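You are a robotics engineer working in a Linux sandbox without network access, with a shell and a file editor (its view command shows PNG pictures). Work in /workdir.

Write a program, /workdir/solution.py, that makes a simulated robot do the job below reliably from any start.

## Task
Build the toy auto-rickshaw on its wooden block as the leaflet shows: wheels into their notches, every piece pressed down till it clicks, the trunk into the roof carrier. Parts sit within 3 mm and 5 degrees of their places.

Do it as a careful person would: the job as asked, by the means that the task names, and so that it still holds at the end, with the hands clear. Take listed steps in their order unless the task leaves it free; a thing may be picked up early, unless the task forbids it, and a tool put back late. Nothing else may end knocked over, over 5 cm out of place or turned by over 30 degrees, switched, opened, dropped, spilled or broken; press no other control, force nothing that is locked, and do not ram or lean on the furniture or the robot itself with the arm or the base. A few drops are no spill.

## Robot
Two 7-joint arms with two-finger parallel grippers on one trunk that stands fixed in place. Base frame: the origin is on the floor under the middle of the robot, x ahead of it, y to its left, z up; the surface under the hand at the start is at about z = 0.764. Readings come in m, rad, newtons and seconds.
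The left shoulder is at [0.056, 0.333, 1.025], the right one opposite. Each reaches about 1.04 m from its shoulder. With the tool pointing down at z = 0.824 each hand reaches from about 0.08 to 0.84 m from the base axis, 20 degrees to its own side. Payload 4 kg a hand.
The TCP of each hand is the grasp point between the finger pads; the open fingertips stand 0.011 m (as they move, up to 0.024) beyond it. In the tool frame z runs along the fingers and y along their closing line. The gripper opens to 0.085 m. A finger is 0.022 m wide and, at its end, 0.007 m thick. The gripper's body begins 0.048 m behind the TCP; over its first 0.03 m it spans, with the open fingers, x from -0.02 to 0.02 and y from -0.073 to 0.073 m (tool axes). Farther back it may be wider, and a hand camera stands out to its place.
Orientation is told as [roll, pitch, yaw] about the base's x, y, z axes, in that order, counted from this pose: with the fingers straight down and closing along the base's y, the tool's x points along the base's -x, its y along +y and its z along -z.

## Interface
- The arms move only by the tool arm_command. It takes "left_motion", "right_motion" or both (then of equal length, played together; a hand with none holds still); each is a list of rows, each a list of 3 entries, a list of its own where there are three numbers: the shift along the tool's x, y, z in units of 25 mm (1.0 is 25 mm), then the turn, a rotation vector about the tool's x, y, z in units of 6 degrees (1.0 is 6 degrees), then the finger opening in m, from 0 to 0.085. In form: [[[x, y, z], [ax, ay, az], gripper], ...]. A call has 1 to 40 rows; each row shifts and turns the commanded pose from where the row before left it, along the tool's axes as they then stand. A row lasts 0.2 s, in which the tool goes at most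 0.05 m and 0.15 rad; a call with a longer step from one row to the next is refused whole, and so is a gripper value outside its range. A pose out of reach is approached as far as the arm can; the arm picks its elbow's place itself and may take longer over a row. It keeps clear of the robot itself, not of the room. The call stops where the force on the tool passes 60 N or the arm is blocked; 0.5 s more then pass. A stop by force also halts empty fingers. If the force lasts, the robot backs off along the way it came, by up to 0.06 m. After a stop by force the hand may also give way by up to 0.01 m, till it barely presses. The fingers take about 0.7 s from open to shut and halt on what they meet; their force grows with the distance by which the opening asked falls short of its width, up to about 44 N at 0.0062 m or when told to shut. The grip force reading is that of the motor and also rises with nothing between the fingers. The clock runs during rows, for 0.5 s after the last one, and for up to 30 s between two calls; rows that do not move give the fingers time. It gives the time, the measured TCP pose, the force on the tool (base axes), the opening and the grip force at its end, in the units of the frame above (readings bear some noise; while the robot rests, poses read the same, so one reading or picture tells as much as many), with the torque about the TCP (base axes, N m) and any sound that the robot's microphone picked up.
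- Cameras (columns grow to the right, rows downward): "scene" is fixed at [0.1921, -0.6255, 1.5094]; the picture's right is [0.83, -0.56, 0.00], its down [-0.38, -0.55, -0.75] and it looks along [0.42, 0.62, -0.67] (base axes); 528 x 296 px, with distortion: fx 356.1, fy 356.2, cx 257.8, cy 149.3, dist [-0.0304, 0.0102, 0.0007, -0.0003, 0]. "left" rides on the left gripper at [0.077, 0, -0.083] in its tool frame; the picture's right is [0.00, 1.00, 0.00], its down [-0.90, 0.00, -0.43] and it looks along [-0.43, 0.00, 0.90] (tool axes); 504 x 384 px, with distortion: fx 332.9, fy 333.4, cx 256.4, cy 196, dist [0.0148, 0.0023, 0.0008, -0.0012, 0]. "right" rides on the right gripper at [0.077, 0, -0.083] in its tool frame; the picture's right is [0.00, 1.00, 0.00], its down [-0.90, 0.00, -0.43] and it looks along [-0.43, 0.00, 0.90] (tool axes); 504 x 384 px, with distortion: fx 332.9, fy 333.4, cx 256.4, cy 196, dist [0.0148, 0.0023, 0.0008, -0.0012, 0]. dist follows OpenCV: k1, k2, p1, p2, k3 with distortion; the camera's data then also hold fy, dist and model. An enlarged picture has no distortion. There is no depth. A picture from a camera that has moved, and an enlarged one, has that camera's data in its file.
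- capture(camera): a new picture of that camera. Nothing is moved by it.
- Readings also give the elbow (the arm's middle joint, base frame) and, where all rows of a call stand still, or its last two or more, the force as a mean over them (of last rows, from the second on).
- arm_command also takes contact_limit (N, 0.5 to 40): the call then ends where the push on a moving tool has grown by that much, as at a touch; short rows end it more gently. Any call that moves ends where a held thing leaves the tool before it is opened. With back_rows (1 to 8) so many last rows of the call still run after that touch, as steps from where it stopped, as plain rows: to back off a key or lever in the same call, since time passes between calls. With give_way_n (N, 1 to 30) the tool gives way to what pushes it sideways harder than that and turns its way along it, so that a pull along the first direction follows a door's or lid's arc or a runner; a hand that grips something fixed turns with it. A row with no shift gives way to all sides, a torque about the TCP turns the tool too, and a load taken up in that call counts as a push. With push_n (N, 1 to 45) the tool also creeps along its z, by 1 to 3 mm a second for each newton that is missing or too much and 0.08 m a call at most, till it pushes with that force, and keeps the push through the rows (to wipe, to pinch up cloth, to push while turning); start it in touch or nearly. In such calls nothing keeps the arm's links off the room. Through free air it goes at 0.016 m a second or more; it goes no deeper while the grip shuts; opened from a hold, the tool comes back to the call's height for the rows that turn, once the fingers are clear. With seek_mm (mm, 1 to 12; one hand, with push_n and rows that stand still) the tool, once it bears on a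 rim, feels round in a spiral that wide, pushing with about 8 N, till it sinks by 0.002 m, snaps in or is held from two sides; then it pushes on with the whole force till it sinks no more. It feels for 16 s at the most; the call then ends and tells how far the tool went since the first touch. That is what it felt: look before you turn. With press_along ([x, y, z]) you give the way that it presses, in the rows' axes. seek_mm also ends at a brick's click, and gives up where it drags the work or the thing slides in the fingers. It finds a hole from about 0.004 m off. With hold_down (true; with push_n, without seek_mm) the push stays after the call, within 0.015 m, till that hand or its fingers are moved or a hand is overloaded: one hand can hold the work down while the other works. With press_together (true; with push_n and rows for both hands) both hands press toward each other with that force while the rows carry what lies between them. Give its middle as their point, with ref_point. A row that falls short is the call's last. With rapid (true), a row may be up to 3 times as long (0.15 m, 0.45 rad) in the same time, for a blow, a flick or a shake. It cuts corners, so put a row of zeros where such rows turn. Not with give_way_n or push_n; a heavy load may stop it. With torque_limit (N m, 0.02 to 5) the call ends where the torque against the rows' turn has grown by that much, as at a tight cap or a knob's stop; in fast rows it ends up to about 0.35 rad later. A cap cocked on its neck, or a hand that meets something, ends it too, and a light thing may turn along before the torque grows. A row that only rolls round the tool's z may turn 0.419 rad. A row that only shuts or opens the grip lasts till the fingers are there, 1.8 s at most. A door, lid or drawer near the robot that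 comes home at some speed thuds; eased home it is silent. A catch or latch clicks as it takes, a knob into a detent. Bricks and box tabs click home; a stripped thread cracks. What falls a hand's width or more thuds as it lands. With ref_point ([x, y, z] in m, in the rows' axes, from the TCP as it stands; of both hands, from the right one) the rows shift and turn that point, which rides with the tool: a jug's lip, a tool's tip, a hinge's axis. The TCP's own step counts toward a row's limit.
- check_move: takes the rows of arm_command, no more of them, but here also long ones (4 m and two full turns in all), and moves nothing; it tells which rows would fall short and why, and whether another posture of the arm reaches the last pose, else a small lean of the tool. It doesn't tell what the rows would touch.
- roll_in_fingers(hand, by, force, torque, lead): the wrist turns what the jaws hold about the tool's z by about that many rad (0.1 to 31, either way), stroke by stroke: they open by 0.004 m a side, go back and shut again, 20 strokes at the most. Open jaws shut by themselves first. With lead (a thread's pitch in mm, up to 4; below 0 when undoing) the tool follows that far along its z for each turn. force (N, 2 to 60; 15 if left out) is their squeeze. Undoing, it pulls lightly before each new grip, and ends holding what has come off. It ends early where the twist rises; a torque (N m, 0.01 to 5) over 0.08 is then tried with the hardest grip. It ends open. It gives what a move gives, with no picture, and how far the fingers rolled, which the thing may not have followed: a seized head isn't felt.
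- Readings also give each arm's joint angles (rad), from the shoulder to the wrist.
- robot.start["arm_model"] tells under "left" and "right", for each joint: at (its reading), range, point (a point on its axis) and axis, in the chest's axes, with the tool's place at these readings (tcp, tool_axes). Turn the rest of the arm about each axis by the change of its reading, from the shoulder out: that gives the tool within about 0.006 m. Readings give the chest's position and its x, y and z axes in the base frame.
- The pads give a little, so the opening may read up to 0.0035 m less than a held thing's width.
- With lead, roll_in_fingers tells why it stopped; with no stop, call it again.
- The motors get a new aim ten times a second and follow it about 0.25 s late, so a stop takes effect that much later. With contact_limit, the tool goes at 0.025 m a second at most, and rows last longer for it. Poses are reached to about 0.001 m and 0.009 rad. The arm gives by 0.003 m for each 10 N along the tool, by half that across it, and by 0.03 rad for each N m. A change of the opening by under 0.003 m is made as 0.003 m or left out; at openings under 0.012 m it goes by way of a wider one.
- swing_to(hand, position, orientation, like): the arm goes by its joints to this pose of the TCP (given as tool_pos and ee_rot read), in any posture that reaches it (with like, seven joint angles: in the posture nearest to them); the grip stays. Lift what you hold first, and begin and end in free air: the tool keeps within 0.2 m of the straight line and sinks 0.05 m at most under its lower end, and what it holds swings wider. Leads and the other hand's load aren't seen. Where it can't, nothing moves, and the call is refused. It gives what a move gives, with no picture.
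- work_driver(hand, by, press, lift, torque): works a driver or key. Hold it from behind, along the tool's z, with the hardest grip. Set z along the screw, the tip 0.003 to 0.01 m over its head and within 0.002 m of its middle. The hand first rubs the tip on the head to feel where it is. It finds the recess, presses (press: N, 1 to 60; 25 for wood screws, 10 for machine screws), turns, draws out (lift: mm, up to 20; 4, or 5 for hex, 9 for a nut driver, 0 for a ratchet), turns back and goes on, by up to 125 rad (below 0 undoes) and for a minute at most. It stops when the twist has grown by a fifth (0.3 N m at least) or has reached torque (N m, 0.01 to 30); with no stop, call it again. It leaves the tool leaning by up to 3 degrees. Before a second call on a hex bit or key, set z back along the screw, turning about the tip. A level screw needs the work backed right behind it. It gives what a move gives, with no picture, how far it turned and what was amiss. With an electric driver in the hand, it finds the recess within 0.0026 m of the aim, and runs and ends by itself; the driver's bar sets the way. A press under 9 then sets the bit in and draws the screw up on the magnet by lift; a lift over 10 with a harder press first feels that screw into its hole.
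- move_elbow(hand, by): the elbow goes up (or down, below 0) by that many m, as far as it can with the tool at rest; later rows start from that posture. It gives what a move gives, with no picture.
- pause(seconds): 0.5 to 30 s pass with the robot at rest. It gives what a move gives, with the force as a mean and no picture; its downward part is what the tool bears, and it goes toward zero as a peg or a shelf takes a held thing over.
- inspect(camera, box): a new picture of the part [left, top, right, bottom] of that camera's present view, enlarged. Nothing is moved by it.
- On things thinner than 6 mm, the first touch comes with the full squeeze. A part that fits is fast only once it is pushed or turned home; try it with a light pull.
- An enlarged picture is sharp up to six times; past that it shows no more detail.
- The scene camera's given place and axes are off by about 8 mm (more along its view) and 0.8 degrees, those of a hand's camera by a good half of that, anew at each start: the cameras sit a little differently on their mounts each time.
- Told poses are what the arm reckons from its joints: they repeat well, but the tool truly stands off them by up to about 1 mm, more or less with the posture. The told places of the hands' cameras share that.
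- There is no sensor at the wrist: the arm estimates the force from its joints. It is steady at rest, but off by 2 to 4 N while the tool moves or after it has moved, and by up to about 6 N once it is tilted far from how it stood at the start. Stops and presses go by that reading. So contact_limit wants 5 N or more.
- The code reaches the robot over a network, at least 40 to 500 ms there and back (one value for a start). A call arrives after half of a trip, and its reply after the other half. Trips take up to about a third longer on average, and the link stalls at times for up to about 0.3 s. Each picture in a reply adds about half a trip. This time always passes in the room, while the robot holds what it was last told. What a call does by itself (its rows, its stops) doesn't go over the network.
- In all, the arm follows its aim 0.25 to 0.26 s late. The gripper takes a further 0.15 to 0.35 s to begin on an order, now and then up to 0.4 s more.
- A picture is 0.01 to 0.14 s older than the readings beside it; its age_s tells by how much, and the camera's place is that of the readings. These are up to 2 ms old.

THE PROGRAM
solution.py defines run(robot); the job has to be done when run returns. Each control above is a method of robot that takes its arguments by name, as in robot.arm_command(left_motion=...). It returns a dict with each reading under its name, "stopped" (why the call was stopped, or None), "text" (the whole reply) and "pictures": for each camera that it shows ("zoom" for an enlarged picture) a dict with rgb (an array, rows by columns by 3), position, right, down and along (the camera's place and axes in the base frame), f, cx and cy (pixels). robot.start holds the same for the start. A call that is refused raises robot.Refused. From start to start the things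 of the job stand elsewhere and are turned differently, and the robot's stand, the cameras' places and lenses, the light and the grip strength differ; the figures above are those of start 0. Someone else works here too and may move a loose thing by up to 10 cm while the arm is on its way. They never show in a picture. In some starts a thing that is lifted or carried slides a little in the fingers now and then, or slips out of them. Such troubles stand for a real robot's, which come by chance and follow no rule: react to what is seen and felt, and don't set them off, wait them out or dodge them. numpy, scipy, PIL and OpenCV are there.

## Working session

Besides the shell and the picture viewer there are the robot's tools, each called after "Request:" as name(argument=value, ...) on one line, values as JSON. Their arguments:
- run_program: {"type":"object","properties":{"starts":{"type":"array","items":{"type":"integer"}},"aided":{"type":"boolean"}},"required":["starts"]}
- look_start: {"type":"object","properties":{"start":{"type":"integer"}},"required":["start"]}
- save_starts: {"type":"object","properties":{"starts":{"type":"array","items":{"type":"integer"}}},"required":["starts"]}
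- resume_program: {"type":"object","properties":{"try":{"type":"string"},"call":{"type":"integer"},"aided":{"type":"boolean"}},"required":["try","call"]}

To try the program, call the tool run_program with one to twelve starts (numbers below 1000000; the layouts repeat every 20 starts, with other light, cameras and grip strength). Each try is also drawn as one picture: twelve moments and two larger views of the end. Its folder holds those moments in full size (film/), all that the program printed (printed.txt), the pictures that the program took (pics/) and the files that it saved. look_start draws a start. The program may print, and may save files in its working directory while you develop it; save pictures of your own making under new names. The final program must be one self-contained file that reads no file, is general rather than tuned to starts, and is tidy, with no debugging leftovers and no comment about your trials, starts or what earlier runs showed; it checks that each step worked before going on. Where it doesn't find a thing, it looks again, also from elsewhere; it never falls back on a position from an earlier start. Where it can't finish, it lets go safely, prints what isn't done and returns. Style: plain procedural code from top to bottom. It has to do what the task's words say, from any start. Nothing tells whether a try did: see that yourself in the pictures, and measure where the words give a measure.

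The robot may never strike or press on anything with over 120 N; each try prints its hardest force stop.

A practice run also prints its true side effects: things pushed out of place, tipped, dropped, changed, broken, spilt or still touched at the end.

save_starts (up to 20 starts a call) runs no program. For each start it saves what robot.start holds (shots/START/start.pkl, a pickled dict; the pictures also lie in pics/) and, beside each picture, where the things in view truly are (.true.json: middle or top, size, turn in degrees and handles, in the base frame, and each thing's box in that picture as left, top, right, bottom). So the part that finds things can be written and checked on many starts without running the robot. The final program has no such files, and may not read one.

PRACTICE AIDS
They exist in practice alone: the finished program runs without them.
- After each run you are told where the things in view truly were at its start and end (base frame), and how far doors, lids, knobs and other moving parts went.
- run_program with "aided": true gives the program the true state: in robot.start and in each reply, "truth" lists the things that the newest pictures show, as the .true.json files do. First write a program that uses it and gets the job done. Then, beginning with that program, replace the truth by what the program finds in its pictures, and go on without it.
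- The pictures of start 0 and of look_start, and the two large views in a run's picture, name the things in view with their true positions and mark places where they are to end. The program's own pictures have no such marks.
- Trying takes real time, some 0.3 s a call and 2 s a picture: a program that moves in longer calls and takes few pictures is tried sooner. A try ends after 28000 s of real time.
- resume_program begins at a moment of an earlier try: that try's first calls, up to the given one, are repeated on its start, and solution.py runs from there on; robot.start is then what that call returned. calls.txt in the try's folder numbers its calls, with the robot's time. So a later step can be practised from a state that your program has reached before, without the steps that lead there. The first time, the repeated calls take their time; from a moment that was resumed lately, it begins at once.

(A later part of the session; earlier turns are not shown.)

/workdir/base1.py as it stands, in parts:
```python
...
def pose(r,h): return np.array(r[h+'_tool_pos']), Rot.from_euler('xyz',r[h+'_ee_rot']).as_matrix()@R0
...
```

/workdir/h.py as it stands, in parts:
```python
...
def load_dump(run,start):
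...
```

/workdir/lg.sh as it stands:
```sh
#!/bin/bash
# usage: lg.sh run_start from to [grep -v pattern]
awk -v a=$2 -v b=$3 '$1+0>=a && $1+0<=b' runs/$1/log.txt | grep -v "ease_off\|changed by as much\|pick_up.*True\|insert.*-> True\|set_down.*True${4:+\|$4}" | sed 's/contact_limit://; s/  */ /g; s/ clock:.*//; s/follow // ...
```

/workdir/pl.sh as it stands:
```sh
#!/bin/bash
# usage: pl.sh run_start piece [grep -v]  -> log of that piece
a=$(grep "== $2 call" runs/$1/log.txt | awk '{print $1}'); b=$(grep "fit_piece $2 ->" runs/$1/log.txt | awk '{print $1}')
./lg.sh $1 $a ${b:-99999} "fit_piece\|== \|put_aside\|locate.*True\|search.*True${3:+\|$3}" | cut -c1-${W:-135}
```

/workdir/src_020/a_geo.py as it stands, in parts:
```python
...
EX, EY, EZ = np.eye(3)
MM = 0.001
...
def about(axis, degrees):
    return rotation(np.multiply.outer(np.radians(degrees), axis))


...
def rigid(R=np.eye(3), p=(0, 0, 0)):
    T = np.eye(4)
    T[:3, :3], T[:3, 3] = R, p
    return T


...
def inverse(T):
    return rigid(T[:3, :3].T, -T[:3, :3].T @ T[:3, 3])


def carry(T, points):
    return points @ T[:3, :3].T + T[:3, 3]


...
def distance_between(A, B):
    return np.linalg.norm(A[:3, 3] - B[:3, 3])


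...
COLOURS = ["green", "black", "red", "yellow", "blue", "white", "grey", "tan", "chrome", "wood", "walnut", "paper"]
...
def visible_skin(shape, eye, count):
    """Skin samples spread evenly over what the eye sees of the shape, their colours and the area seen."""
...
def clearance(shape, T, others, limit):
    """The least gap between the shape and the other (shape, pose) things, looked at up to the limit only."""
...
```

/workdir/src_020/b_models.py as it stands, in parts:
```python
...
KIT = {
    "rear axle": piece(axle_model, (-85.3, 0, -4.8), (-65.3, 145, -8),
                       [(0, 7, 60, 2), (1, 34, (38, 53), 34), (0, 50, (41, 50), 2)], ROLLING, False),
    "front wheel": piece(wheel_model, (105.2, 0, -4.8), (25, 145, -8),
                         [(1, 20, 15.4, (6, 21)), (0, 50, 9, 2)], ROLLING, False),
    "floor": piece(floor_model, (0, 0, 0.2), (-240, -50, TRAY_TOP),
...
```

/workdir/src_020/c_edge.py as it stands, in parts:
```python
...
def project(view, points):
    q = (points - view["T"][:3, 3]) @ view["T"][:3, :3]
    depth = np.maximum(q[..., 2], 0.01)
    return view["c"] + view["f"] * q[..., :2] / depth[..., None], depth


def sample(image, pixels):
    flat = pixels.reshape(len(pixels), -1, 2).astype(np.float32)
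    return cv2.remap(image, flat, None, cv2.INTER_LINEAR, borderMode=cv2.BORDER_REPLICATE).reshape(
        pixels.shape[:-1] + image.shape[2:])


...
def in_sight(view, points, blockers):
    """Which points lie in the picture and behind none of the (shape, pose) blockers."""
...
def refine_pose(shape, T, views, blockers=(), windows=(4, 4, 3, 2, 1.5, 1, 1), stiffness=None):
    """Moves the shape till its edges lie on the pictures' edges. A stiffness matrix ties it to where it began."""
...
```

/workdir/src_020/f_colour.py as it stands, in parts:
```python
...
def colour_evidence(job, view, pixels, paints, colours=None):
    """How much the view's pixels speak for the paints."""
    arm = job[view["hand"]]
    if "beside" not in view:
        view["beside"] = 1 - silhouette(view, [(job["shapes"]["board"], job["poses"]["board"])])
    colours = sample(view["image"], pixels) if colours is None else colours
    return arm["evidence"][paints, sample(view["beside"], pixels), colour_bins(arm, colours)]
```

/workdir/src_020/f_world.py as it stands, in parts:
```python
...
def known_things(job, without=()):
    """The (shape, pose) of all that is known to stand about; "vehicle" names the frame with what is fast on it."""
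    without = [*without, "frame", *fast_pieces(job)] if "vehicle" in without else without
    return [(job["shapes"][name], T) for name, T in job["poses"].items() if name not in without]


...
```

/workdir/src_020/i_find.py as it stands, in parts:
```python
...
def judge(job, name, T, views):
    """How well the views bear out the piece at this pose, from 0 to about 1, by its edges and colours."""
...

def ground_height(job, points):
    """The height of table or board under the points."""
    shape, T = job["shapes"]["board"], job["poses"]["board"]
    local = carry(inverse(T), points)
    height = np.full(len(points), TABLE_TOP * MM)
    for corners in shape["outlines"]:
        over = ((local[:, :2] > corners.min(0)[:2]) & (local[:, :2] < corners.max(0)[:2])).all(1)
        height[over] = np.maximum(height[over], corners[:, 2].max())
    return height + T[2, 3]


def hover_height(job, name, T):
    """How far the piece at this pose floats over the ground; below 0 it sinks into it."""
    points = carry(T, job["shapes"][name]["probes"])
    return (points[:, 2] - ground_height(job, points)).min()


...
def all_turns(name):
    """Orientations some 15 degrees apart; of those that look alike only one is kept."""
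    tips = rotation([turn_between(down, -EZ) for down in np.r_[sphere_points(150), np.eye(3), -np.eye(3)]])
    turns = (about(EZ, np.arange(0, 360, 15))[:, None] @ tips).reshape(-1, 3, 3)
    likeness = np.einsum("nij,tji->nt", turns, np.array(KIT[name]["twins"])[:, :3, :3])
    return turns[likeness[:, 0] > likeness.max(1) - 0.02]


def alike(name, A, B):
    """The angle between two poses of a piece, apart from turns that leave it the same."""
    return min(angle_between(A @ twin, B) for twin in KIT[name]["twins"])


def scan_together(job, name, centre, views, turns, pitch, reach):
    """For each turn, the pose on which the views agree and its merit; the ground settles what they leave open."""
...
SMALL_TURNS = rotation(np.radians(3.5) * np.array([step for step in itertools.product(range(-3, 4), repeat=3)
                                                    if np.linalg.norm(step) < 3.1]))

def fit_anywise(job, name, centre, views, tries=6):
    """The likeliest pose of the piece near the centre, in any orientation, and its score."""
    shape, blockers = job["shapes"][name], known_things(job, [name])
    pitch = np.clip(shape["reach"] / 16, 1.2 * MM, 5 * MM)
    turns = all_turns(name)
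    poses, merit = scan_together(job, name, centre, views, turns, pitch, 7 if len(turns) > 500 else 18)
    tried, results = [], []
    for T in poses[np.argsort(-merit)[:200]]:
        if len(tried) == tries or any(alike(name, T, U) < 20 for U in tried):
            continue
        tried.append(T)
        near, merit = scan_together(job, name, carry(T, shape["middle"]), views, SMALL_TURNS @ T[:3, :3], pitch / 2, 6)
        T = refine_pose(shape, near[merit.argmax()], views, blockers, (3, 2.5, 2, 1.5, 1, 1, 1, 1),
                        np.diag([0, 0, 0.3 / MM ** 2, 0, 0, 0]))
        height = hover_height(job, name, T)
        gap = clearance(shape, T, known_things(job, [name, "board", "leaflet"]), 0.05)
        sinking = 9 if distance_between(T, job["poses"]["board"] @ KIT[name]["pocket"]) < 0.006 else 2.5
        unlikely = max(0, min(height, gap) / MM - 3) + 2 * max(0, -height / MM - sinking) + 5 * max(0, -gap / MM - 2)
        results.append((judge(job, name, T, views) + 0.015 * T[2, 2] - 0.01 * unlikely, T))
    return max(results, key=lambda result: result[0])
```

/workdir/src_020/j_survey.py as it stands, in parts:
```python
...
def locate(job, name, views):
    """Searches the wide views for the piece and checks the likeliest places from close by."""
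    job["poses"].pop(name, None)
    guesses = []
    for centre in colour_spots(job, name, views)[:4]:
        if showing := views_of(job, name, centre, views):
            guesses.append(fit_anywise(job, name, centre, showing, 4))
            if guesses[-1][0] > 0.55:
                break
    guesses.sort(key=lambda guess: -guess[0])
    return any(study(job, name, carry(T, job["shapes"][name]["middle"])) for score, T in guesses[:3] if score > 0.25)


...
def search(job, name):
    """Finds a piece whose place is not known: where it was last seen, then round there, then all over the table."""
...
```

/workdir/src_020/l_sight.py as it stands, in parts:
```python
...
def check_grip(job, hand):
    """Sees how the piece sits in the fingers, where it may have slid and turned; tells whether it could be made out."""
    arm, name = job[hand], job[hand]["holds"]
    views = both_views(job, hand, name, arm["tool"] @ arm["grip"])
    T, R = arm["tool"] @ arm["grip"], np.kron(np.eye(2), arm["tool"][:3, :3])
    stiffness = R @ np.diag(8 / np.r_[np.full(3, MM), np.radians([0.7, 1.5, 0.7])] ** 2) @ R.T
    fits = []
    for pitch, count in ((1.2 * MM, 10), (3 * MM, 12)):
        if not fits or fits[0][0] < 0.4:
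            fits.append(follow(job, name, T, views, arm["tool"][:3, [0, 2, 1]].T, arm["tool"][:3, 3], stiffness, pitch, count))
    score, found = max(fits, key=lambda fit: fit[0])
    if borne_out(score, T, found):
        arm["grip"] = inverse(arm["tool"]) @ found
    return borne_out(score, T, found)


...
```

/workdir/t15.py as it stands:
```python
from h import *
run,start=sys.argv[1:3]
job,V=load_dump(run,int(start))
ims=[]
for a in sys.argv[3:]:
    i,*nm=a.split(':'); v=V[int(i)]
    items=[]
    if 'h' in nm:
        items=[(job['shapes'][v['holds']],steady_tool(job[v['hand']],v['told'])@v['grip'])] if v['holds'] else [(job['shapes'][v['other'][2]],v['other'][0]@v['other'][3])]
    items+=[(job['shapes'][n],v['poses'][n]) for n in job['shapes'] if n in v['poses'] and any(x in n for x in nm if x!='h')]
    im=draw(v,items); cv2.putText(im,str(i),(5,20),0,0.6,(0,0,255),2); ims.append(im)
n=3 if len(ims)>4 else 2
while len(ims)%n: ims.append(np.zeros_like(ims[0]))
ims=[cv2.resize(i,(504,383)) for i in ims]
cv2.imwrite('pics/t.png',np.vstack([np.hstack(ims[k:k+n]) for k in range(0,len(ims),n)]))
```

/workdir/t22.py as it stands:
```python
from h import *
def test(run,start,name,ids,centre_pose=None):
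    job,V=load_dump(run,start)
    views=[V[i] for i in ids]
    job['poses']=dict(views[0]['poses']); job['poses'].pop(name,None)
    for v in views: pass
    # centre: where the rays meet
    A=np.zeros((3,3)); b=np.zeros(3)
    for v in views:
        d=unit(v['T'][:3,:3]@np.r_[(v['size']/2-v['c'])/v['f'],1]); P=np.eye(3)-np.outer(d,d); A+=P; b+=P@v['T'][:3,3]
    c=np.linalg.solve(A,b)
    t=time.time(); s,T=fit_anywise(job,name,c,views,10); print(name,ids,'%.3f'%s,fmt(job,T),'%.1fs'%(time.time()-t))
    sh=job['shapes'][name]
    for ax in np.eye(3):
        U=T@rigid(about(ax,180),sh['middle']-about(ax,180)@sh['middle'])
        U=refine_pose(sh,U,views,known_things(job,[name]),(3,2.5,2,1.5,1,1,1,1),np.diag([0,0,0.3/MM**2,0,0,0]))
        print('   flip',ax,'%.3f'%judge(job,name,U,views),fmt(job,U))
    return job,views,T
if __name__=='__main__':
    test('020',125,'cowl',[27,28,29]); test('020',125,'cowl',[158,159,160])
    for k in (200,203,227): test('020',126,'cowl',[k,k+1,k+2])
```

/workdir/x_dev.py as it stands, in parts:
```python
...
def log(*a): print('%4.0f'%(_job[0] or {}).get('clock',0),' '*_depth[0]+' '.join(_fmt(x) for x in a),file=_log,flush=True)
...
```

```bash
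cd /workdir && cat > t23.py <<'E'
from t22 import *
for st,ids in ((125,[27,28,29]),(126,[200,201,202])):
    job,views,T=test('020',st,'cowl',ids)
    for v in views:
        for nm,p in (('ind',[(9,33,22),(9,-33,22)]),('stripe',[(8.9,0,35),(8.9,30,35)]),('green',[(8.5,0,15)])):
            px=project(v,carry(T,np.array(p)*MM))[0]
            print(nm,sample(v['image'],px)-job[v['hand']]['cast'],[colour_evidence(job,v,px,np.array([COLOURS.index(c)]*len(px))) for c in('green','yellow','red')]) if nm=='ind' else 0
E
OMP_NUM_THREADS=1 python t23.py 2>&1 | grep -v -e Gimbal -e flip; grep -A21 -e "front cowl" tab.txt | cut -c1-120
```

```text
cowl [27, 28, 29] 0.748 <312.5 227.8 -32.4|-9.2 -89.0 -63.0> 2.6s
ind [[4.56 0.9  1.69]
 [4.58 0.89 1.66]] [array([-1., -1.], dtype=float32), array([0.84, 0.84], dtype=float32), array([-1., -1.], dtype=float32)]
ind [[4.99 0.65 0.74]
 [5.38 0.31 0.26]] [array([-1.  , -0.98], dtype=float32), array([ 0.88, -0.66], dtype=float32), array([-0.93, -0.91], dtype=float32)]
ind [[4.4  0.85 1.3 ]
 [4.45 0.86 1.47]] [array([-1., -1.], dtype=float32), array([1. , 0.5], dtype=float32), array([-1., -1.], dtype=float32)]
cowl [200, 201, 202] 0.768 <337.3 248.9 -33.4|2.5 -78.1 87.2> 2.5s
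ind [[4.87 0.82 1.54]
 [4.78 0.86 1.65]] [array([-1., -1.], dtype=float32), array([0.58, 1.  ], dtype=float32), array([-1., -1.], dtype=float32)]
ind [[4.84 0.82 1.56]
 [4.82 0.82 1.42]] [array([-1., -1.], dtype=float32), array([0.93, 0.4 ], dtype=float32), array([-1., -1.], dtype=float32)]
ind [[4.74 0.83 1.41]
 [4.76 0.83 1.44]] [array([-1., -1.], dtype=float32), array([0.38, 0.4 ], dtype=float32), array([-1., -1.], dtype=float32)]
front cowl
   0 [0.788, -0.264, 0.772] [0.017, 0.084, 0.056] 14.0 90 [0.764, 0.781] 
   1 [0.715, -0.375, 0.801] [0.017, 0.084, 0.056] -90.0 0 [0.773, 0.829] 
   2 [0.715, -0.225, 0.801] [0.017, 0.084, 0.056] -90.0 0 [0.773, 0.829] 
   3 [0.741, -0.391, 0.772] [0.017, 0.084, 0.056] 12.0 90 [0.764, 0.781] 
   4 [0.665, -0.425, 0.801] [0.017, 0.084, 0.056] -90.0 0 [0.773, 0.829] 
   5 [0.738, -0.251, 0.772] [0.017, 0.084, 0.056] -176.0 90 [0.764, 0.781] 
   6 [0.77, -0.431, 0.777] [0.017, 0.084, 0.056] 0.0 79 [0.763, 0.791] 
   7 [0.665, -0.325, 0.801] [0.017, 0.084, 0.056] -90.0 0 [0.773, 0.829] 
   8 [0.665, -0.225, 0.801] [0.017, 0.084, 0.056] -90.0 0 [0.773, 0.829] 
   9 [0.665, -0.375, 0.801] [0.017, 0.084, 0.056] -90.0 0 [0.773, 0.829] 
   10 [0.783, -0.391, 0.772] [0.017, 0.084, 0.056] -3.0 90 [0.764, 0.781] 
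   11 [0.775, -0.342, 0.776] [0.017, 0.084, 0.056] 1.0 79 [0.763, 0.79] 
   12 [0.729, -0.287, 0.777] [0.017, 0.084, 0.056] 0.0 83 [0.763, 0.791] 
   13 [0.715, -0.225, 0.801] [0.017, 0.084, 0.056] -90.0 0 [0.773, 0.829] 
   14 [0.715, -0.275, 0.801] [0.017, 0.084, 0.056] -90.0 0 [0.773, 0.829] 
   15 [0.775, -0.361, 0.776] [0.017, 0.084, 0.056] 0.0 81 [0.763, 0.79] 
   16 [0.715, -0.425, 0.801] [0.017, 0.084, 0.056] -90.0 0 [0.773, 0.829] 
   17 [0.715, -0.375, 0.801] [0.017, 0.084, 0.056] -90.0 0 [0.773, 0.829] 
   18 [0.665, -0.225, 0.801] [0.017, 0.084, 0.056] -90.0 0 [0.773, 0.829] 
   19 [0.767, -0.216, 0.778] [0.017, 0.084, 0.056] 0.0 99 [0.764, 0.792] 
toy windscreen
```

```bash
cd /workdir && python - <<'E'
import re
p='src/i_find.py'; s=open(p).read()
s=s.replace('''def ground_height(job, points):''','''def misplaced_paint(job, name, T, views):
    """How much of the piece at this pose shows another of its vivid colours than it should; this tells front from back."""
    shape, wrong = job["shapes"][name], []
    vivid = np.intersect1d(shape["colours"], [COLOURS.index(colour) for colour in ("green", "red", "yellow")])
    for view in views:
        points, paints, _ = visible_skin(shape, carry(inverse(T), view["T"][:3, 3]), 400)
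        seen = in_sight(view, carry(T, points), known_things(job, [name]))
        if seen.any() and len(vivid):
            pixels = project(view, carry(T, points[seen]))[0]
            rival = colour_evidence(job, view, pixels, vivid[:, None]).max(0)
            wrong.append(np.maximum(0, rival - np.maximum(0, colour_evidence(job, view, pixels, paints[seen]))).mean())
    return np.mean(wrong) if wrong else 0


def ground_height(job, points):''')
old=s[s.index('def fit_anywise'):]
new='''def settle(job, name, T, views):
    """Refines a rough pose of a resting piece; gives its score, which is lower where it floats or sinks in, and the pose."""
    shape = job["shapes"][name]
    T = refine_pose(shape, T, views, known_things(job, [name]), (3, 2.5, 2, 1.5, 1, 1, 1, 1),
                    np.diag([0, 0, 0.3 / MM ** 2, 0, 0, 0]))
    height = hover_height(job, name, T)
    gap = clearance(shape, T, known_things(job, [name, "board", "leaflet"]), 0.05)
    sinking = 9 if distance_between(T, job["poses"]["board"] @ KIT[name]["pocket"]) < 0.006 else 2.5
    unlikely = max(0, min(height, gap) / MM - 3) + 2 * max(0, -height / MM - sinking) + 5 * max(0, -gap / MM - 2)
    return judge(job, name, T, views) - misplaced_paint(job, name, T, views) + 0.015 * T[2, 2] - 0.01 * unlikely, T


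def fit_anywise(job, name, centre, views, tries=6):
    """The likeliest pose of the piece near the centre, in any orientation, and its score."""
    shape, turns = job["shapes"][name], all_turns(name)
    pitch = np.clip(shape["reach"] / 16, 1.2 * MM, 5 * MM)
    poses, merit = scan_together(job, name, centre, views, turns, pitch, 7 if len(turns) > 500 else 18)
    tried, fits = [], []
    for T in poses[np.argsort(-merit)[:200]]:
        if len(tried) < tries and all(alike(name, T, U) >= 20 for U in tried):
            tried.append(T)
            near, merit = scan_together(job, name, carry(T, shape["middle"]), views, SMALL_TURNS @ T[:3, :3], pitch / 2, 6)
            fits.append(settle(job, name, near[merit.argmax()], views))
    best = max(fits, key=score_of)
    reversed_pose = best[1] @ rigid(about(EZ, 180), shape["middle"] * [2, 2, 0])
    return max(best, settle(job, name, reversed_pose, views), key=score_of)
'''
s=s.replace(old,new)
s=s.replace('''def misplaced_paint''','''def score_of(fit):
    return fit[0]


def misplaced_paint''',1)
open(p,'w').write(s)
for p in ('src/j_survey.py','src/l_sight.py'):
    s=open(p).read()
    s=s.replace("key=lambda result: result[0]","key=score_of").replace("key=lambda fit: fit[0]","key=score_of").replace("guesses.sort(key=lambda guess: -guess[0])","guesses.sort(key=score_of, reverse=True)")
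    open(p,'w').write(s)
E
cat > t24.py <<'E'
from h import *
import re,warnings
warnings.filterwarnings('ignore')
for d in sorted(glob.glob('runs/020_start*')):
    st=int(d.split('start')[1]); job,V=load_dump('020',st); seen=0
    for l in open(d+'/log.txt'):
        m=re.search(r'study (.*) v(\d+)\.\. True (\S+) <(.*)>',l)
        if not m or (st==126 and int(m[2])>205): continue
        name,k=m[1],int(m[2]); views=[V[i] for i in range(k,k+3)]
        job['poses']=dict(views[0]['poses']); job['poses'].pop(name,None)
        a=np.array(m[4].replace('|',' ').split(),float); T0=job['poses']['board']@rigid(Rotation.from_euler('xyz',a[3:],degrees=True).as_matrix(),a[:3]*MM)
        sh=job['shapes'][name]
        s,T=fit_anywise(job,name,carry(T0,sh['middle']),views,10)
        s2,U=settle(job,name,T@rigid(about(EZ,180),sh['middle']*[2,2,0]),views)
        print(st,name,k,'old',m[3],'new %.2f'%s,'paint %.2f'%misplaced_paint(job,name,T,views),'moved %.0f'%alike(name,T,T0),'flip %.2f'%s2 if len(KIT[name]['twins'])==1 else '',flush=True)
E
OMP_NUM_THREADS=1 python t24.py
```

```text
120 front wheel 21 old 0.744 new 0.73 paint 0.01 moved 2 
120 mudguard 24 old 0.795 new 0.80 paint 0.00 moved 0 flip 0.26
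120 driver seat 27 old 0.664 new 0.67 paint 0.00 moved 0 
120 passenger seat 30 old 0.776 new 0.78 paint 0.00 moved 0 flip 0.54
120 cowl 33 old 0.682 new 0.65 paint 0.03 moved 1 flip 0.53
120 roof carrier 36 old 0.843 new 0.85 paint 0.00 moved 0 
120 cowl 197 old 0.851 new 0.81 paint 0.04 moved 0 flip 0.70
121 rear axle 20 old 0.597 new 0.56 paint 0.04 moved 0 
121 front wheel 23 old 0.763 new 0.76 paint 0.01 moved 2 
121 mudguard 26 old 0.9 new 0.90 paint 0.00 moved 0 flip 0.46
121 driver seat 29 old 0.767 new 0.78 paint 0.00 moved 0 
121 trunk 32 old 0.881 new 0.88 paint 0.00 moved 0 
121 driver seat 101 old 0.813 new 0.81 paint 0.00 moved 0 
122 front wheel 21 old 0.72 new 0.70 paint 0.02 moved 0 
122 mudguard 24 old 0.811 new 0.81 paint 0.00 moved 0 flip 0.45
122 roof carrier 27 old 0.895 new 0.89 paint 0.00 moved 0 
123 front wheel 21 old 0.788 new 0.77 paint 0.02 moved 7 
123 mudguard 24 old 0.824 new 0.83 paint 0.00 moved 0 flip 0.37
123 headlamp 27 old 0.524 new 0.51 paint 0.02 moved 0 flip -0.00
123 driver seat 30 old 0.803 new 0.81 paint 0.00 moved 0 
123 cowl 33 old 0.783 new 0.78 paint 0.00 moved 0 flip 0.59
123 roof carrier 36 old 0.87 new 0.87 paint 0.00 moved 0 
123 trunk 39 old 0.878 new 0.88 paint 0.00 moved 0 
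123 right door 218 old 0.624 new 0.79 paint 0.02 moved 90 
123 right door 238 old 0.769 new 0.76 paint 0.02 moved 0 
124 front wheel 20 old 0.785 new 0.77 paint 0.02 moved 7 
124 mudguard 23 old 0.903 new 0.90 paint 0.00 moved 0 flip 0.38
124 passenger seat 26 old 0.816 new 0.81 paint 0.00 moved 0 flip 0.55
124 roof carrier 29 old 0.857 new 0.86 paint 0.00 moved 0 
124 driver seat 108 old 0.699 new 0.71 paint 0.00 moved 0 
125 front wheel 21 old 0.778 new 0.75 paint 0.02 moved 0 
125 passenger seat 24 old 0.835 new 0.84 paint 0.00 moved 0 flip 0.46
125 cowl 27 old 0.746 new 0.74 paint 0.01 moved 0 flip 0.63
125 roof carrier 30 old 0.565 new 0.57 paint 0.00 moved 27 
125 cowl 158 old 0.792 new 0.76 paint 0.01 moved 180 flip 0.66
125 roof carrier 233 old 0.872 new 0.87 paint 0.00 moved 0 
126 front wheel 21 old 0.749 new 0.73 paint 0.02 moved 0 
126 mudguard 24 old 0.923 new 0.92 paint 0.00 moved 0 flip 0.32
126 driver seat 27 old 0.764 new 0.77 paint 0.00 moved 0 
126 cowl 30 old 0.77 new 0.76 paint 0.02 moved 0 flip 0.63
126 canopy 33 old 0.71 new 0.71 paint 0.01 moved 0 flip 0.34
126 roof carrier 36 old 0.855 new 0.86 paint 0.00 moved 0 
126 trunk 39 old 0.842 new 0.84 paint 0.00 moved 0 
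126 rear axle 49 old 0.69 new 0.65 paint 0.04 moved 0 
126 driver seat 111 old 0.812 new 0.81 paint 0.00 moved 0 
126 driver seat 128 old 0.814 new 0.81 paint 0.00 moved 0 
126 cowl 200 old 0.762 new 0.74 paint 0.03 moved 0 flip 0.62
126 cowl 203 old 0.757 new 0.73 paint 0.03 moved 180 flip 0.62
128 rear axle 21 old 0.679 new 0.63 paint 0.05 moved 0 
128 front wheel 24 old 0.725 new 0.72 paint 0.01 moved 2 
128 mudguard 27 old 0.813 new 0.81 paint 0.00 moved 0 flip 0.29
128 headlamp 30 old 0.56 new 0.55 paint 0.01 moved 0 flip 0.34
128 driver seat 33 old 0.706 new 0.71 paint 0.00 moved 0 
128 trunk 36 old 0.859 new 0.86 paint 0.00 moved 0 
128 driver seat 118 old 0.754 new 0.76 paint 0.00 moved 0 
128 rear shell 172 old 0.722 new 0.70 paint 0.02 moved 0 flip -0.30
128 left door 226 old 0.65 new 0.64 paint 0.03 moved 0 
```

```bash
cd /workdir && grep -n "study roof" runs/020_start125/log.txt; ./pl.sh 020_start125 "roof carrier" | head -12; ./pl.sh 020_start123 "right door" | cut -c1-190| head -40; python t15.py 020 125 30 31 32 233 234 235
```

```text
8: 174  study roof carrier v30.. True 0.565 <84.7 191.2 -20.6|-17.5 -1.6 25.4>
239:1162   study roof carrier v233.. True 0.872 <81.7 191.8 -25.5|0.2 -0.2 27.8>
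1123 press_home canopy -> left
1123 PLAN roof carrier <84.7 191.2 -20.6|-17.5 -1.6 25.4> r w68 come80 go80 tilt 3>15 tip(0 -11 8) 1s
1136 track v232 0.57 (-0.5 4.3 1.3|0.3 -0.4 2.2)
1147 pick_up roof carrier -> False
1162 study roof carrier v233.. True 0.872 <81.7 191.8 -25.5|0.2 -0.2 27.8>
1162 PLAN roof carrier <81.7 191.8 -25.5|0.2 -0.2 27.8> r w68 come80 go80 tilt 0>0 tip(0 0 5) 0s
1168 track v236 0.95 (0.1 0.3 0|-0.3 0 0.1)
1182 check_grip v239 v240 0.80 (0 -0.5 -0.7|-0.5 0.5 0) | r237 0.60(-0.6 0.4 0) l238 0.71(0.1 0.2 0.2)
1188 check_grip v243 v244 0.82 (0 -0.1 -0.1|-0.1 0.2 -0.1) | r241 0.60(-0.4 0 0) l242 0.69(0.3 0.2 0.3)
1196 lower {10} at [0.4 0.7 5.4] F [-1.4 0.3 1.5] w68.0 
1198 push_down {} at [0.4 0.7 5.3] F [-2.6 -1.0 6.7] w68.0 
1200 push_down {} at [0.2 0.8 5.1] F [-3.7 -2.5 11.7] w68.0 
1048 PLAN right door <-355.3 130.4 -24.9|0 0 0.3> l w5 come17 go17 tilt 0>0 tip(-0 0 57) 0s
1061 track v201 0.63 (1.5 -2.0 0|0 0 -0.1)
1075 check_grip v204 v205 0.51 (-1.0 0.1 0|0.2 0.9 0.2) | l202 0.62(0 -0.5 0) r203 0.64(-0.1 -0.2 0.2)
1084 check_grip v208 v209 0.37 (-0.4 0.3 0.1|0.2 -0.2 0.1) | l206 0.52(0.2 -0.2 0) r207 0.61(-0.1 0.1 0.3)
1084 check_grip v208 v209 0.40 (-14.6 0.9 -29.4|0.8 0.2 -0.1)
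1095 lower {10} at [-0.1 -0.2 -2.3] F [-0.5 -0.4 0.6] w6.1 
1095 check_grip v212 v213 0.34 (12.7 0.6 3.3|0.1 0.1 0.4) | l210 0.58(0.2 -0.2 0) r211 0.62(-0.3 0 0.4)
1095 check_grip v212 v213 0.31 (0.1 -0.4 -0.3|-0.1 -0.4 0.1)
1102 check_grip v216 v217 0.35 (13.9 -0.5 3.8|-0.5 -1.0 -0.1) | l214 0.61(-0.1 -0.1 0) r215 0.61(-0.4 0.1 0.4)
1102 check_grip v216 v217 0.31 (113.7 -0.8 -1.5|-0.2 -41.9 0.9)
1102 insert right door -> False
1117 lower {6} at [-347.4 -11.2 -55.7] F [-0.2 1.3 0.8] w6.1 
1138 study right door v218.. True 0.624 <-408.1 -57.8 20.5|100.6 89.8 100.3>
1138 PLAN right door <-408.1 -57.8 20.5|100.6 89.8 100.3> l w5 come17 go17 tilt 45>45 tip(12 0 70) 0s
1150 track v221 0.64 (-0.1 -2.4 -8.7|-1.5 0.1 -0.2)
1162 check_grip v224 v225 0.58 (0.7 0.1 3.2|-0.1 -1.6 -0.9) | l222 0.22(0.1 0.2 0) r223 0.65(-0.3 -0.3 0.4)
1171 check_grip v228 v229 0.45 (-0.1 -0.3 -0.2|-0.2 0.9 0.4) | l226 0.31(0.4 0 0) r227 0.61(-0.5 -0.2 0.5)
1179 lower {10} at [-0.5 0.2 0] F [-3.7 1.5 2.5] w6.1 
1181 push_down {} at [-0.4 0 -0.4] F [-4.1 4.1 9.5] w6.1 
1182 push_down {} at [0 0.1 -0.3] F [-5.5 4.3 15.8] w6.1 
1184 push_down {} at [0.5 0.4 -0.4] F [-6.6 5.7 24.0] w6.1 
1186 push_down {} at [0.9 0.5 -0.4] F [-7.8 7.1 31.6] w6.1 
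1188 push_down {} at [1.1 0.5 -0.5] F [-7.9 5.5 35.0] w6.1 
1191 check_grip v232 v233 0.44 (21.1 0.1 -12.4|0.3 -14.2 0) | l230 0.35(1.5 0.4 0) r231 0.63(-0.4 -0.2 0.5)
1195 check_grip v236 v237 0.38 (6.8 0.1 -5.6|0.2 -4.2 0.1) | l234 0.34(0.1 0.1 0) r235 0.62(-0.6 -0.5 0.5)
1195 check_grip v236 v237 0.36 (0.2 0.1 -34.5|0.1 3.8 0)
1195 insert right door -> False
1209 lower {6} at [-339.0 -12.1 -47.5] F [-3.0 1.0 0] w6.1 
1228 study right door v238.. True 0.769 <-329.8 -59.4 18.4|-92.8 90.0 87.8>
1228 PLAN right door <-329.8 -59.4 18.4|-92.8 90.0 87.8> l w5 come17 go17 tilt 45>45 tip(12 0 70) 0s
1235 track v241 0.61 (0.1 -1.2 -0.2|-0.9 -0.2 -0.1)
1249 check_grip v244 v245 0.65 (3.6 -0.2 1.0|-0.2 -1.1 0) | l242 0.22(-0.4 -0.4 0) r243 0.66(-0.2 0 0.5)
1258 check_grip v248 v249 0.53 (-0.3 -0.1 -0.2|0.1 1.2 0.3) | l246 0.31(0.1 0.1 0) r247 0.62(-0.4 0 0.5)
1265 lower {10} at [0.4 -0.8 1.5] F [-2.9 -1.6 -1.7] w6.1 
1268 PLAN left door <-355.5 170.0 -25.0|-0.1 0 0.6> l w5 come17 go17 tilt 0>0 tip(-0 0 57) 0s
```

View /workdir/pics/t.png

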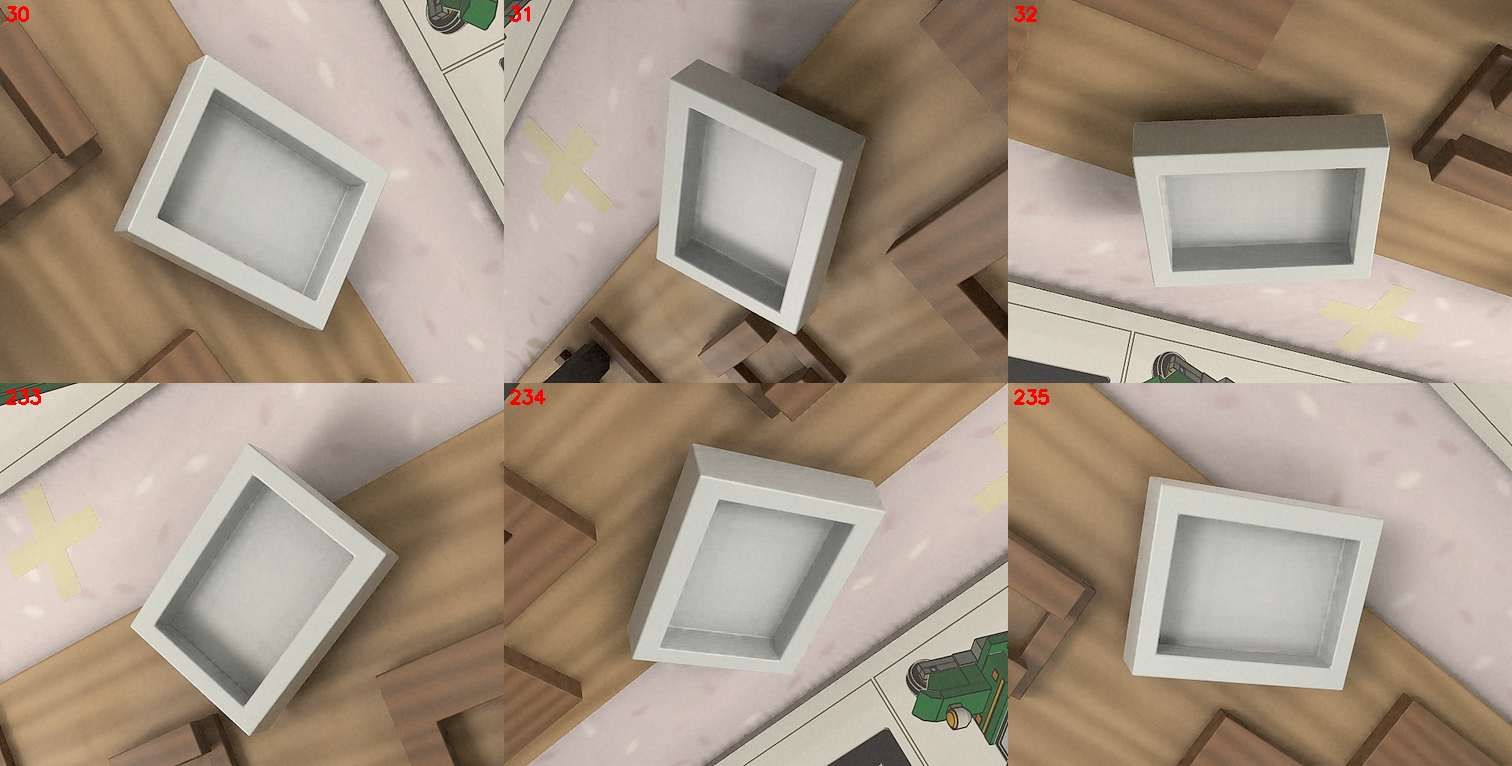

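```bash
cd /workdir && python t15.py 020 123 208:h 209:h 219 228:h 229:h 233:h
```

```text
(no output)
```

View /workdir/pics/t.png

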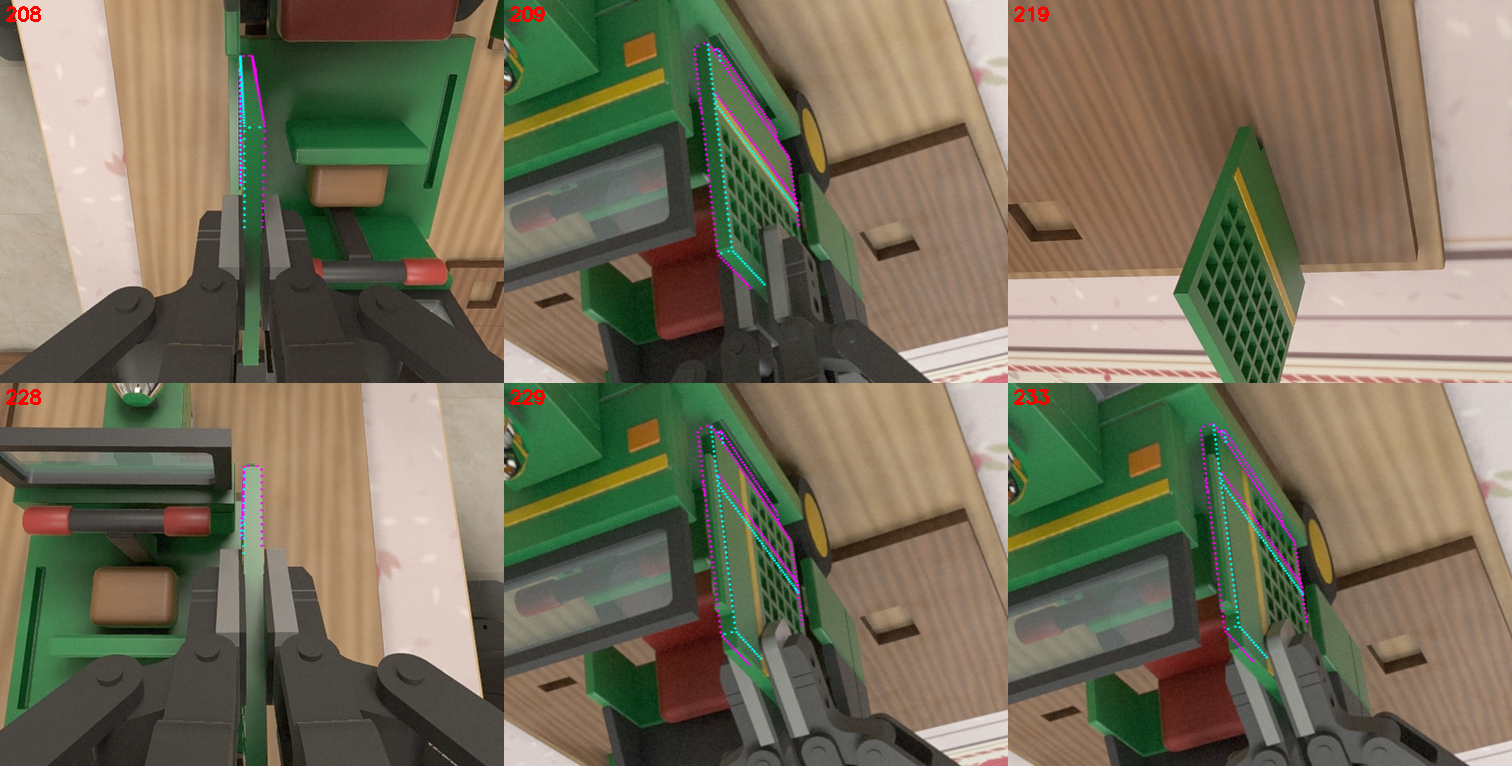

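```bash
cd /workdir && cat > t25.py <<'E'
import re,glob,sys,numpy as np
own=[];oth=[]
for d in sorted(glob.glob('runs/%s_start*'%sys.argv[1])):
    cur=''
    for l in open(d+'/log.txt'):
        if ' == ' in l: cur=l.split('==')[1].split('call')[0].strip()
        m=re.findall(r'[lr]\d+ (-?[\d.]+)\(([^)]*)\)',l.split(' | ')[-1]) if ' | ' in l else []
        if len(m)==2:
            for L,(s,v) in zip((own,oth),m): L.append((float(s),np.linalg.norm(np.array(v.split(),float)),d[-3:],cur))
for nm,L in (('own',own),('other',oth)):
    s=np.array([x[:2] for x in L]); print(nm,len(L),np.histogram(s[:,0],[-1,.05,.13,.22,.3,.4,.6,1])[0])
    print('  .13-.22:',[(x[2],x[3],x[0],round(float(x[1]),1)) for x in L if .13<x[0]<=.22])
    print('  far:',[(x[2],x[3],x[0],round(float(x[1]),1)) for x in L if x[0]>.13 and x[1]>2.5])
E
python t25.py 020; ./pl.sh 020_start124 "driver seat" | cut -c1-170| head -14; ./pl.sh 020_start121 "driver seat" | cut -c1-170| head -14
```

```text
own 396 [ 48   0   7  31  42 128 140]
  .13-.22: [('120', 'driver seat', 0.17, 7.4), ('121', 'driver seat', 0.15, 0.2), ('123', 'front wheel', 0.18, 0.6), ('123', 'right door', 0.22, 0.2), ('123', 'right door', 0.22, 0.6), ('126', 'front wheel', 0.21, 0.3), ('128', 'front wheel', 0.2, 0.3), ('128', 'driver seat', 0.17, 10.7)]
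  far: [('120', 'mudguard', 0.46, 2.5), ('120', 'driver seat', 0.17, 7.4), ('120', 'driver seat', 0.78, 8.7), ('121', 'rear shell', 0.5, 2.5), ('121', 'cowl', 0.65, 2.9), ('128', 'driver seat', 0.17, 10.7), ('128', 'driver seat', 0.76, 9.5)]
other 396 [  1   0   0   2   9  52 332]
  .13-.22: []
  far: [('120', 'front wheel', 0.77, 3.1), ('120', 'front wheel', 0.77, 2.9), ('120', 'front wheel', 0.74, 2.9), ('120', 'front wheel', 0.78, 3.2), ('120', 'driver seat', 0.71, 5.2), ('120', 'driver seat', 0.8, 3.4), ('120', 'driver seat', 0.78, 3.3), ('120', 'rear shell', 0.73, 3.7), ('120', 'rear shell', 0.59, 3.9), ('120', 'rear shell', 0.55, 3.3), ('120', 'rear shell', 0.63, 3.6), ('120', 'cowl', 0.69, 3.4), ('120', 'cowl', 0.7, 3.5), ('120', 'windscreen', 0.76, 3.0), ('120', 'windscreen', 0.73, 2.8), ('120', 'canopy', 0.68, 3.8), ('120', 'canopy', 0.6, 3.7), ('120', 'canopy', 0.52, 3.8), ('120', 'canopy', 0.55, 4.0), ('120', 'roof carrier', 0.67, 3.3), ('120', 'roof carrier', 0.66, 3.3), ('120', 'trunk', 0.64, 3.3), ('120', 'trunk', 0.64, 3.3), ('120', 'trunk', 0.64, 3.2), ('120', 'trunk', 0.62, 3.5), ('121', 'front wheel', 0.47, 2.9), ('122', 'mudguard', 0.81, 2.7), ('122', 'mudguard', 0.83, 2.8), ('122', 'mudguard', 0.85, 2.7), ('122', 'mudguard', 0.77, 3.8), ('122', 'mudguard', 0.83, 2.8), ('122', 'rear shell', 0.75, 2.8), ('122', 'rear shell', 0.69, 2.8), ('122', 'cowl', 0.69, 2.5), ('122', 'cowl', 0.7, 2.6), ('122', 'windscreen', 0.69, 2.5), ('122', 'trunk', 0.65, 2.5), ('122', 'trunk', 0.64, 2.5), ('123', 'front wheel', 0.67, 2.6), ('124', 'headlamp', 0.7, 2.7), ('124', 'headlamp', 0.71, 2.6), ('128', 'driver seat', 0.76, 2.8), ('128', 'driver seat', 0.5, 6.9), ('128', 'driver seat', 0.78, 2.7), ('128', 'passenger seat', 0.74, 2.6), ('128', 'passenger seat', 0.76, 2.6),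 ('128', 'right door', 0.61, 2.6), ('128', 'right door', 0.62, 2.5), ('128', 'left door', 0.63, 2.7), ('128', 'roof carrier', 0.58, 2.6), ('128', 'roof carrier', 0.57, 2.6)]
 329 PLAN driver seat <-294.8 65.2 -25.1|0 0 0.1> r w34 come46 go46 tilt 15>15 tip(-1 0 10) 1s
 338 track v83 0.76 (2.4 2.9 0|0.1 0.3 -0.6)
 349 check_grip v86 v87 0.74 (-0.3 0.2 -0.1|0 0.9 0.1) | r84 0.68(0.4 0.8 0) l85 0.80(0.1 0.7 1.8)
 354 check_grip v90 v91 0.71 (3.4 0 -0.4|0 -10.1 0) | r88 0.55(1.0 0.4 0) l89 0.79(-0.1 0.7 1.4)
 360 lower {10} at [-0.9 -0.8 4.9] F [-3.7 -1.6 0.1] w34.0 
 361 push_down {} at [-1.1 -0.7 5.0] F [-5.4 -2.7 7.7] w34.0 
 363 push_down {} at [-1.1 -0.6 4.9] F [-7.1 -4.1 15.4] w34.0 
 364 push_down {} at [-1.1 -0.5 4.8] F [-8.8 -5.6 23.0] w34.0 
 366 push_down {} at [-1.1 -0.3 4.9] F [-10.6 -7.0 30.6] w34.0 
 368 push_down {} at [-1.1 -0.2 4.8] F [-11.3 -7.6 34.3] w34.0 
 371 check_grip v94 v95 0.74 (4.8 0 -7.3|0 -7.4 0) | r92 0.45(0 0.1 0) l93 0.78(-0.2 0.7 1.4)
 374 check_grip v98 v99 0.73 (-2.2 0 6.6|0 2.6 -0.1) | r96 0.50(-0.5 0 0) l97 0.79(0 0.6 1.6)
 380 lower {10} at [0.6 -0.7 3.2] F [-1.2 -1.2 -0.1] w34.0 
 382 push_down {} at [0.5 -0.5 3.1] F [-2.9 -2.2 7.4] w34.0 
 370 PLAN driver seat <-444.7 -4.7 -25.2|-78.5 -75.8 -179.1> l w31 come43 go43 tilt 14>0 tip(-5 0 8) STOP <-190.1 -19.8 -13.0|89.9 -90.
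 381 track v87 0.76 (0.1 0.4 -0.2|0.2 0 0)
 391 check_grip v90 v91 0.63 (-0.5 0.2 -0.3|-0.1 0 0) | l88 0.00(1.0 -0.9 0) r89 0.84(-0.2 -0.1 0.4)
 399 lower {5} at [-197.2 -19.6 -22.8] F [-0.5 0.4 1.7] w30.8 
 402 PLAN driver seat <-190.1 -19.2 -13.0|89.9 -90.0 0> r w34 come46 go46 tilt 45>45 tip(-0 0 12) 0s
 413 track v92 0.79 (0 -0.5 -1.1|0 0.1 0)
 427 check_grip v95 v96 0.63 (-2.4 0.1 -2.8|0 -7.0 -0.1) | r93 0.70(-1.3 0.3 0) l94 0.76(0.8 -0.5 0.9)
 433 check_grip v99 v100 0.62 (11.0 0 -2.1|0.1 -24.1 0) | r97 0.15(-0.2 0.1 0) l98 0.75(0.9 -0.6 0.8)
 433 insert driver seat -> False
 442 lower {6} at [-298.1 -75.2 -29.8] F [1.4 -0.6 0.1] w33.9 
 464 study driver seat v101.. True 0.813 <-304.1 -75.6 -18.2|-0.1 1.1 178.8>
 464 PLAN driver seat <-304.1 -75.6 -18.2|-0.1 1.1 178.8> l w34 come46 go46 tilt 1>0 tip(0 0 3) 0s
 473 track v104 0.73 (0.1 0.1 0|0.1 0.1 0.4)
 487 check_grip v107 v108 0.76 (0.8 -0.1 -0.1|0.1 -0.1 0.1) | l105 0.88(1.5 -1.2 0) r106 0.85(0 0.5 0.8)
```

```bash
cd /workdir && python t15.py 020 124 86:h:floor 87:h:floor 88:h:floor 90:h:floor 91:h:floor 95:h:floor
```

```text
(no output)
```

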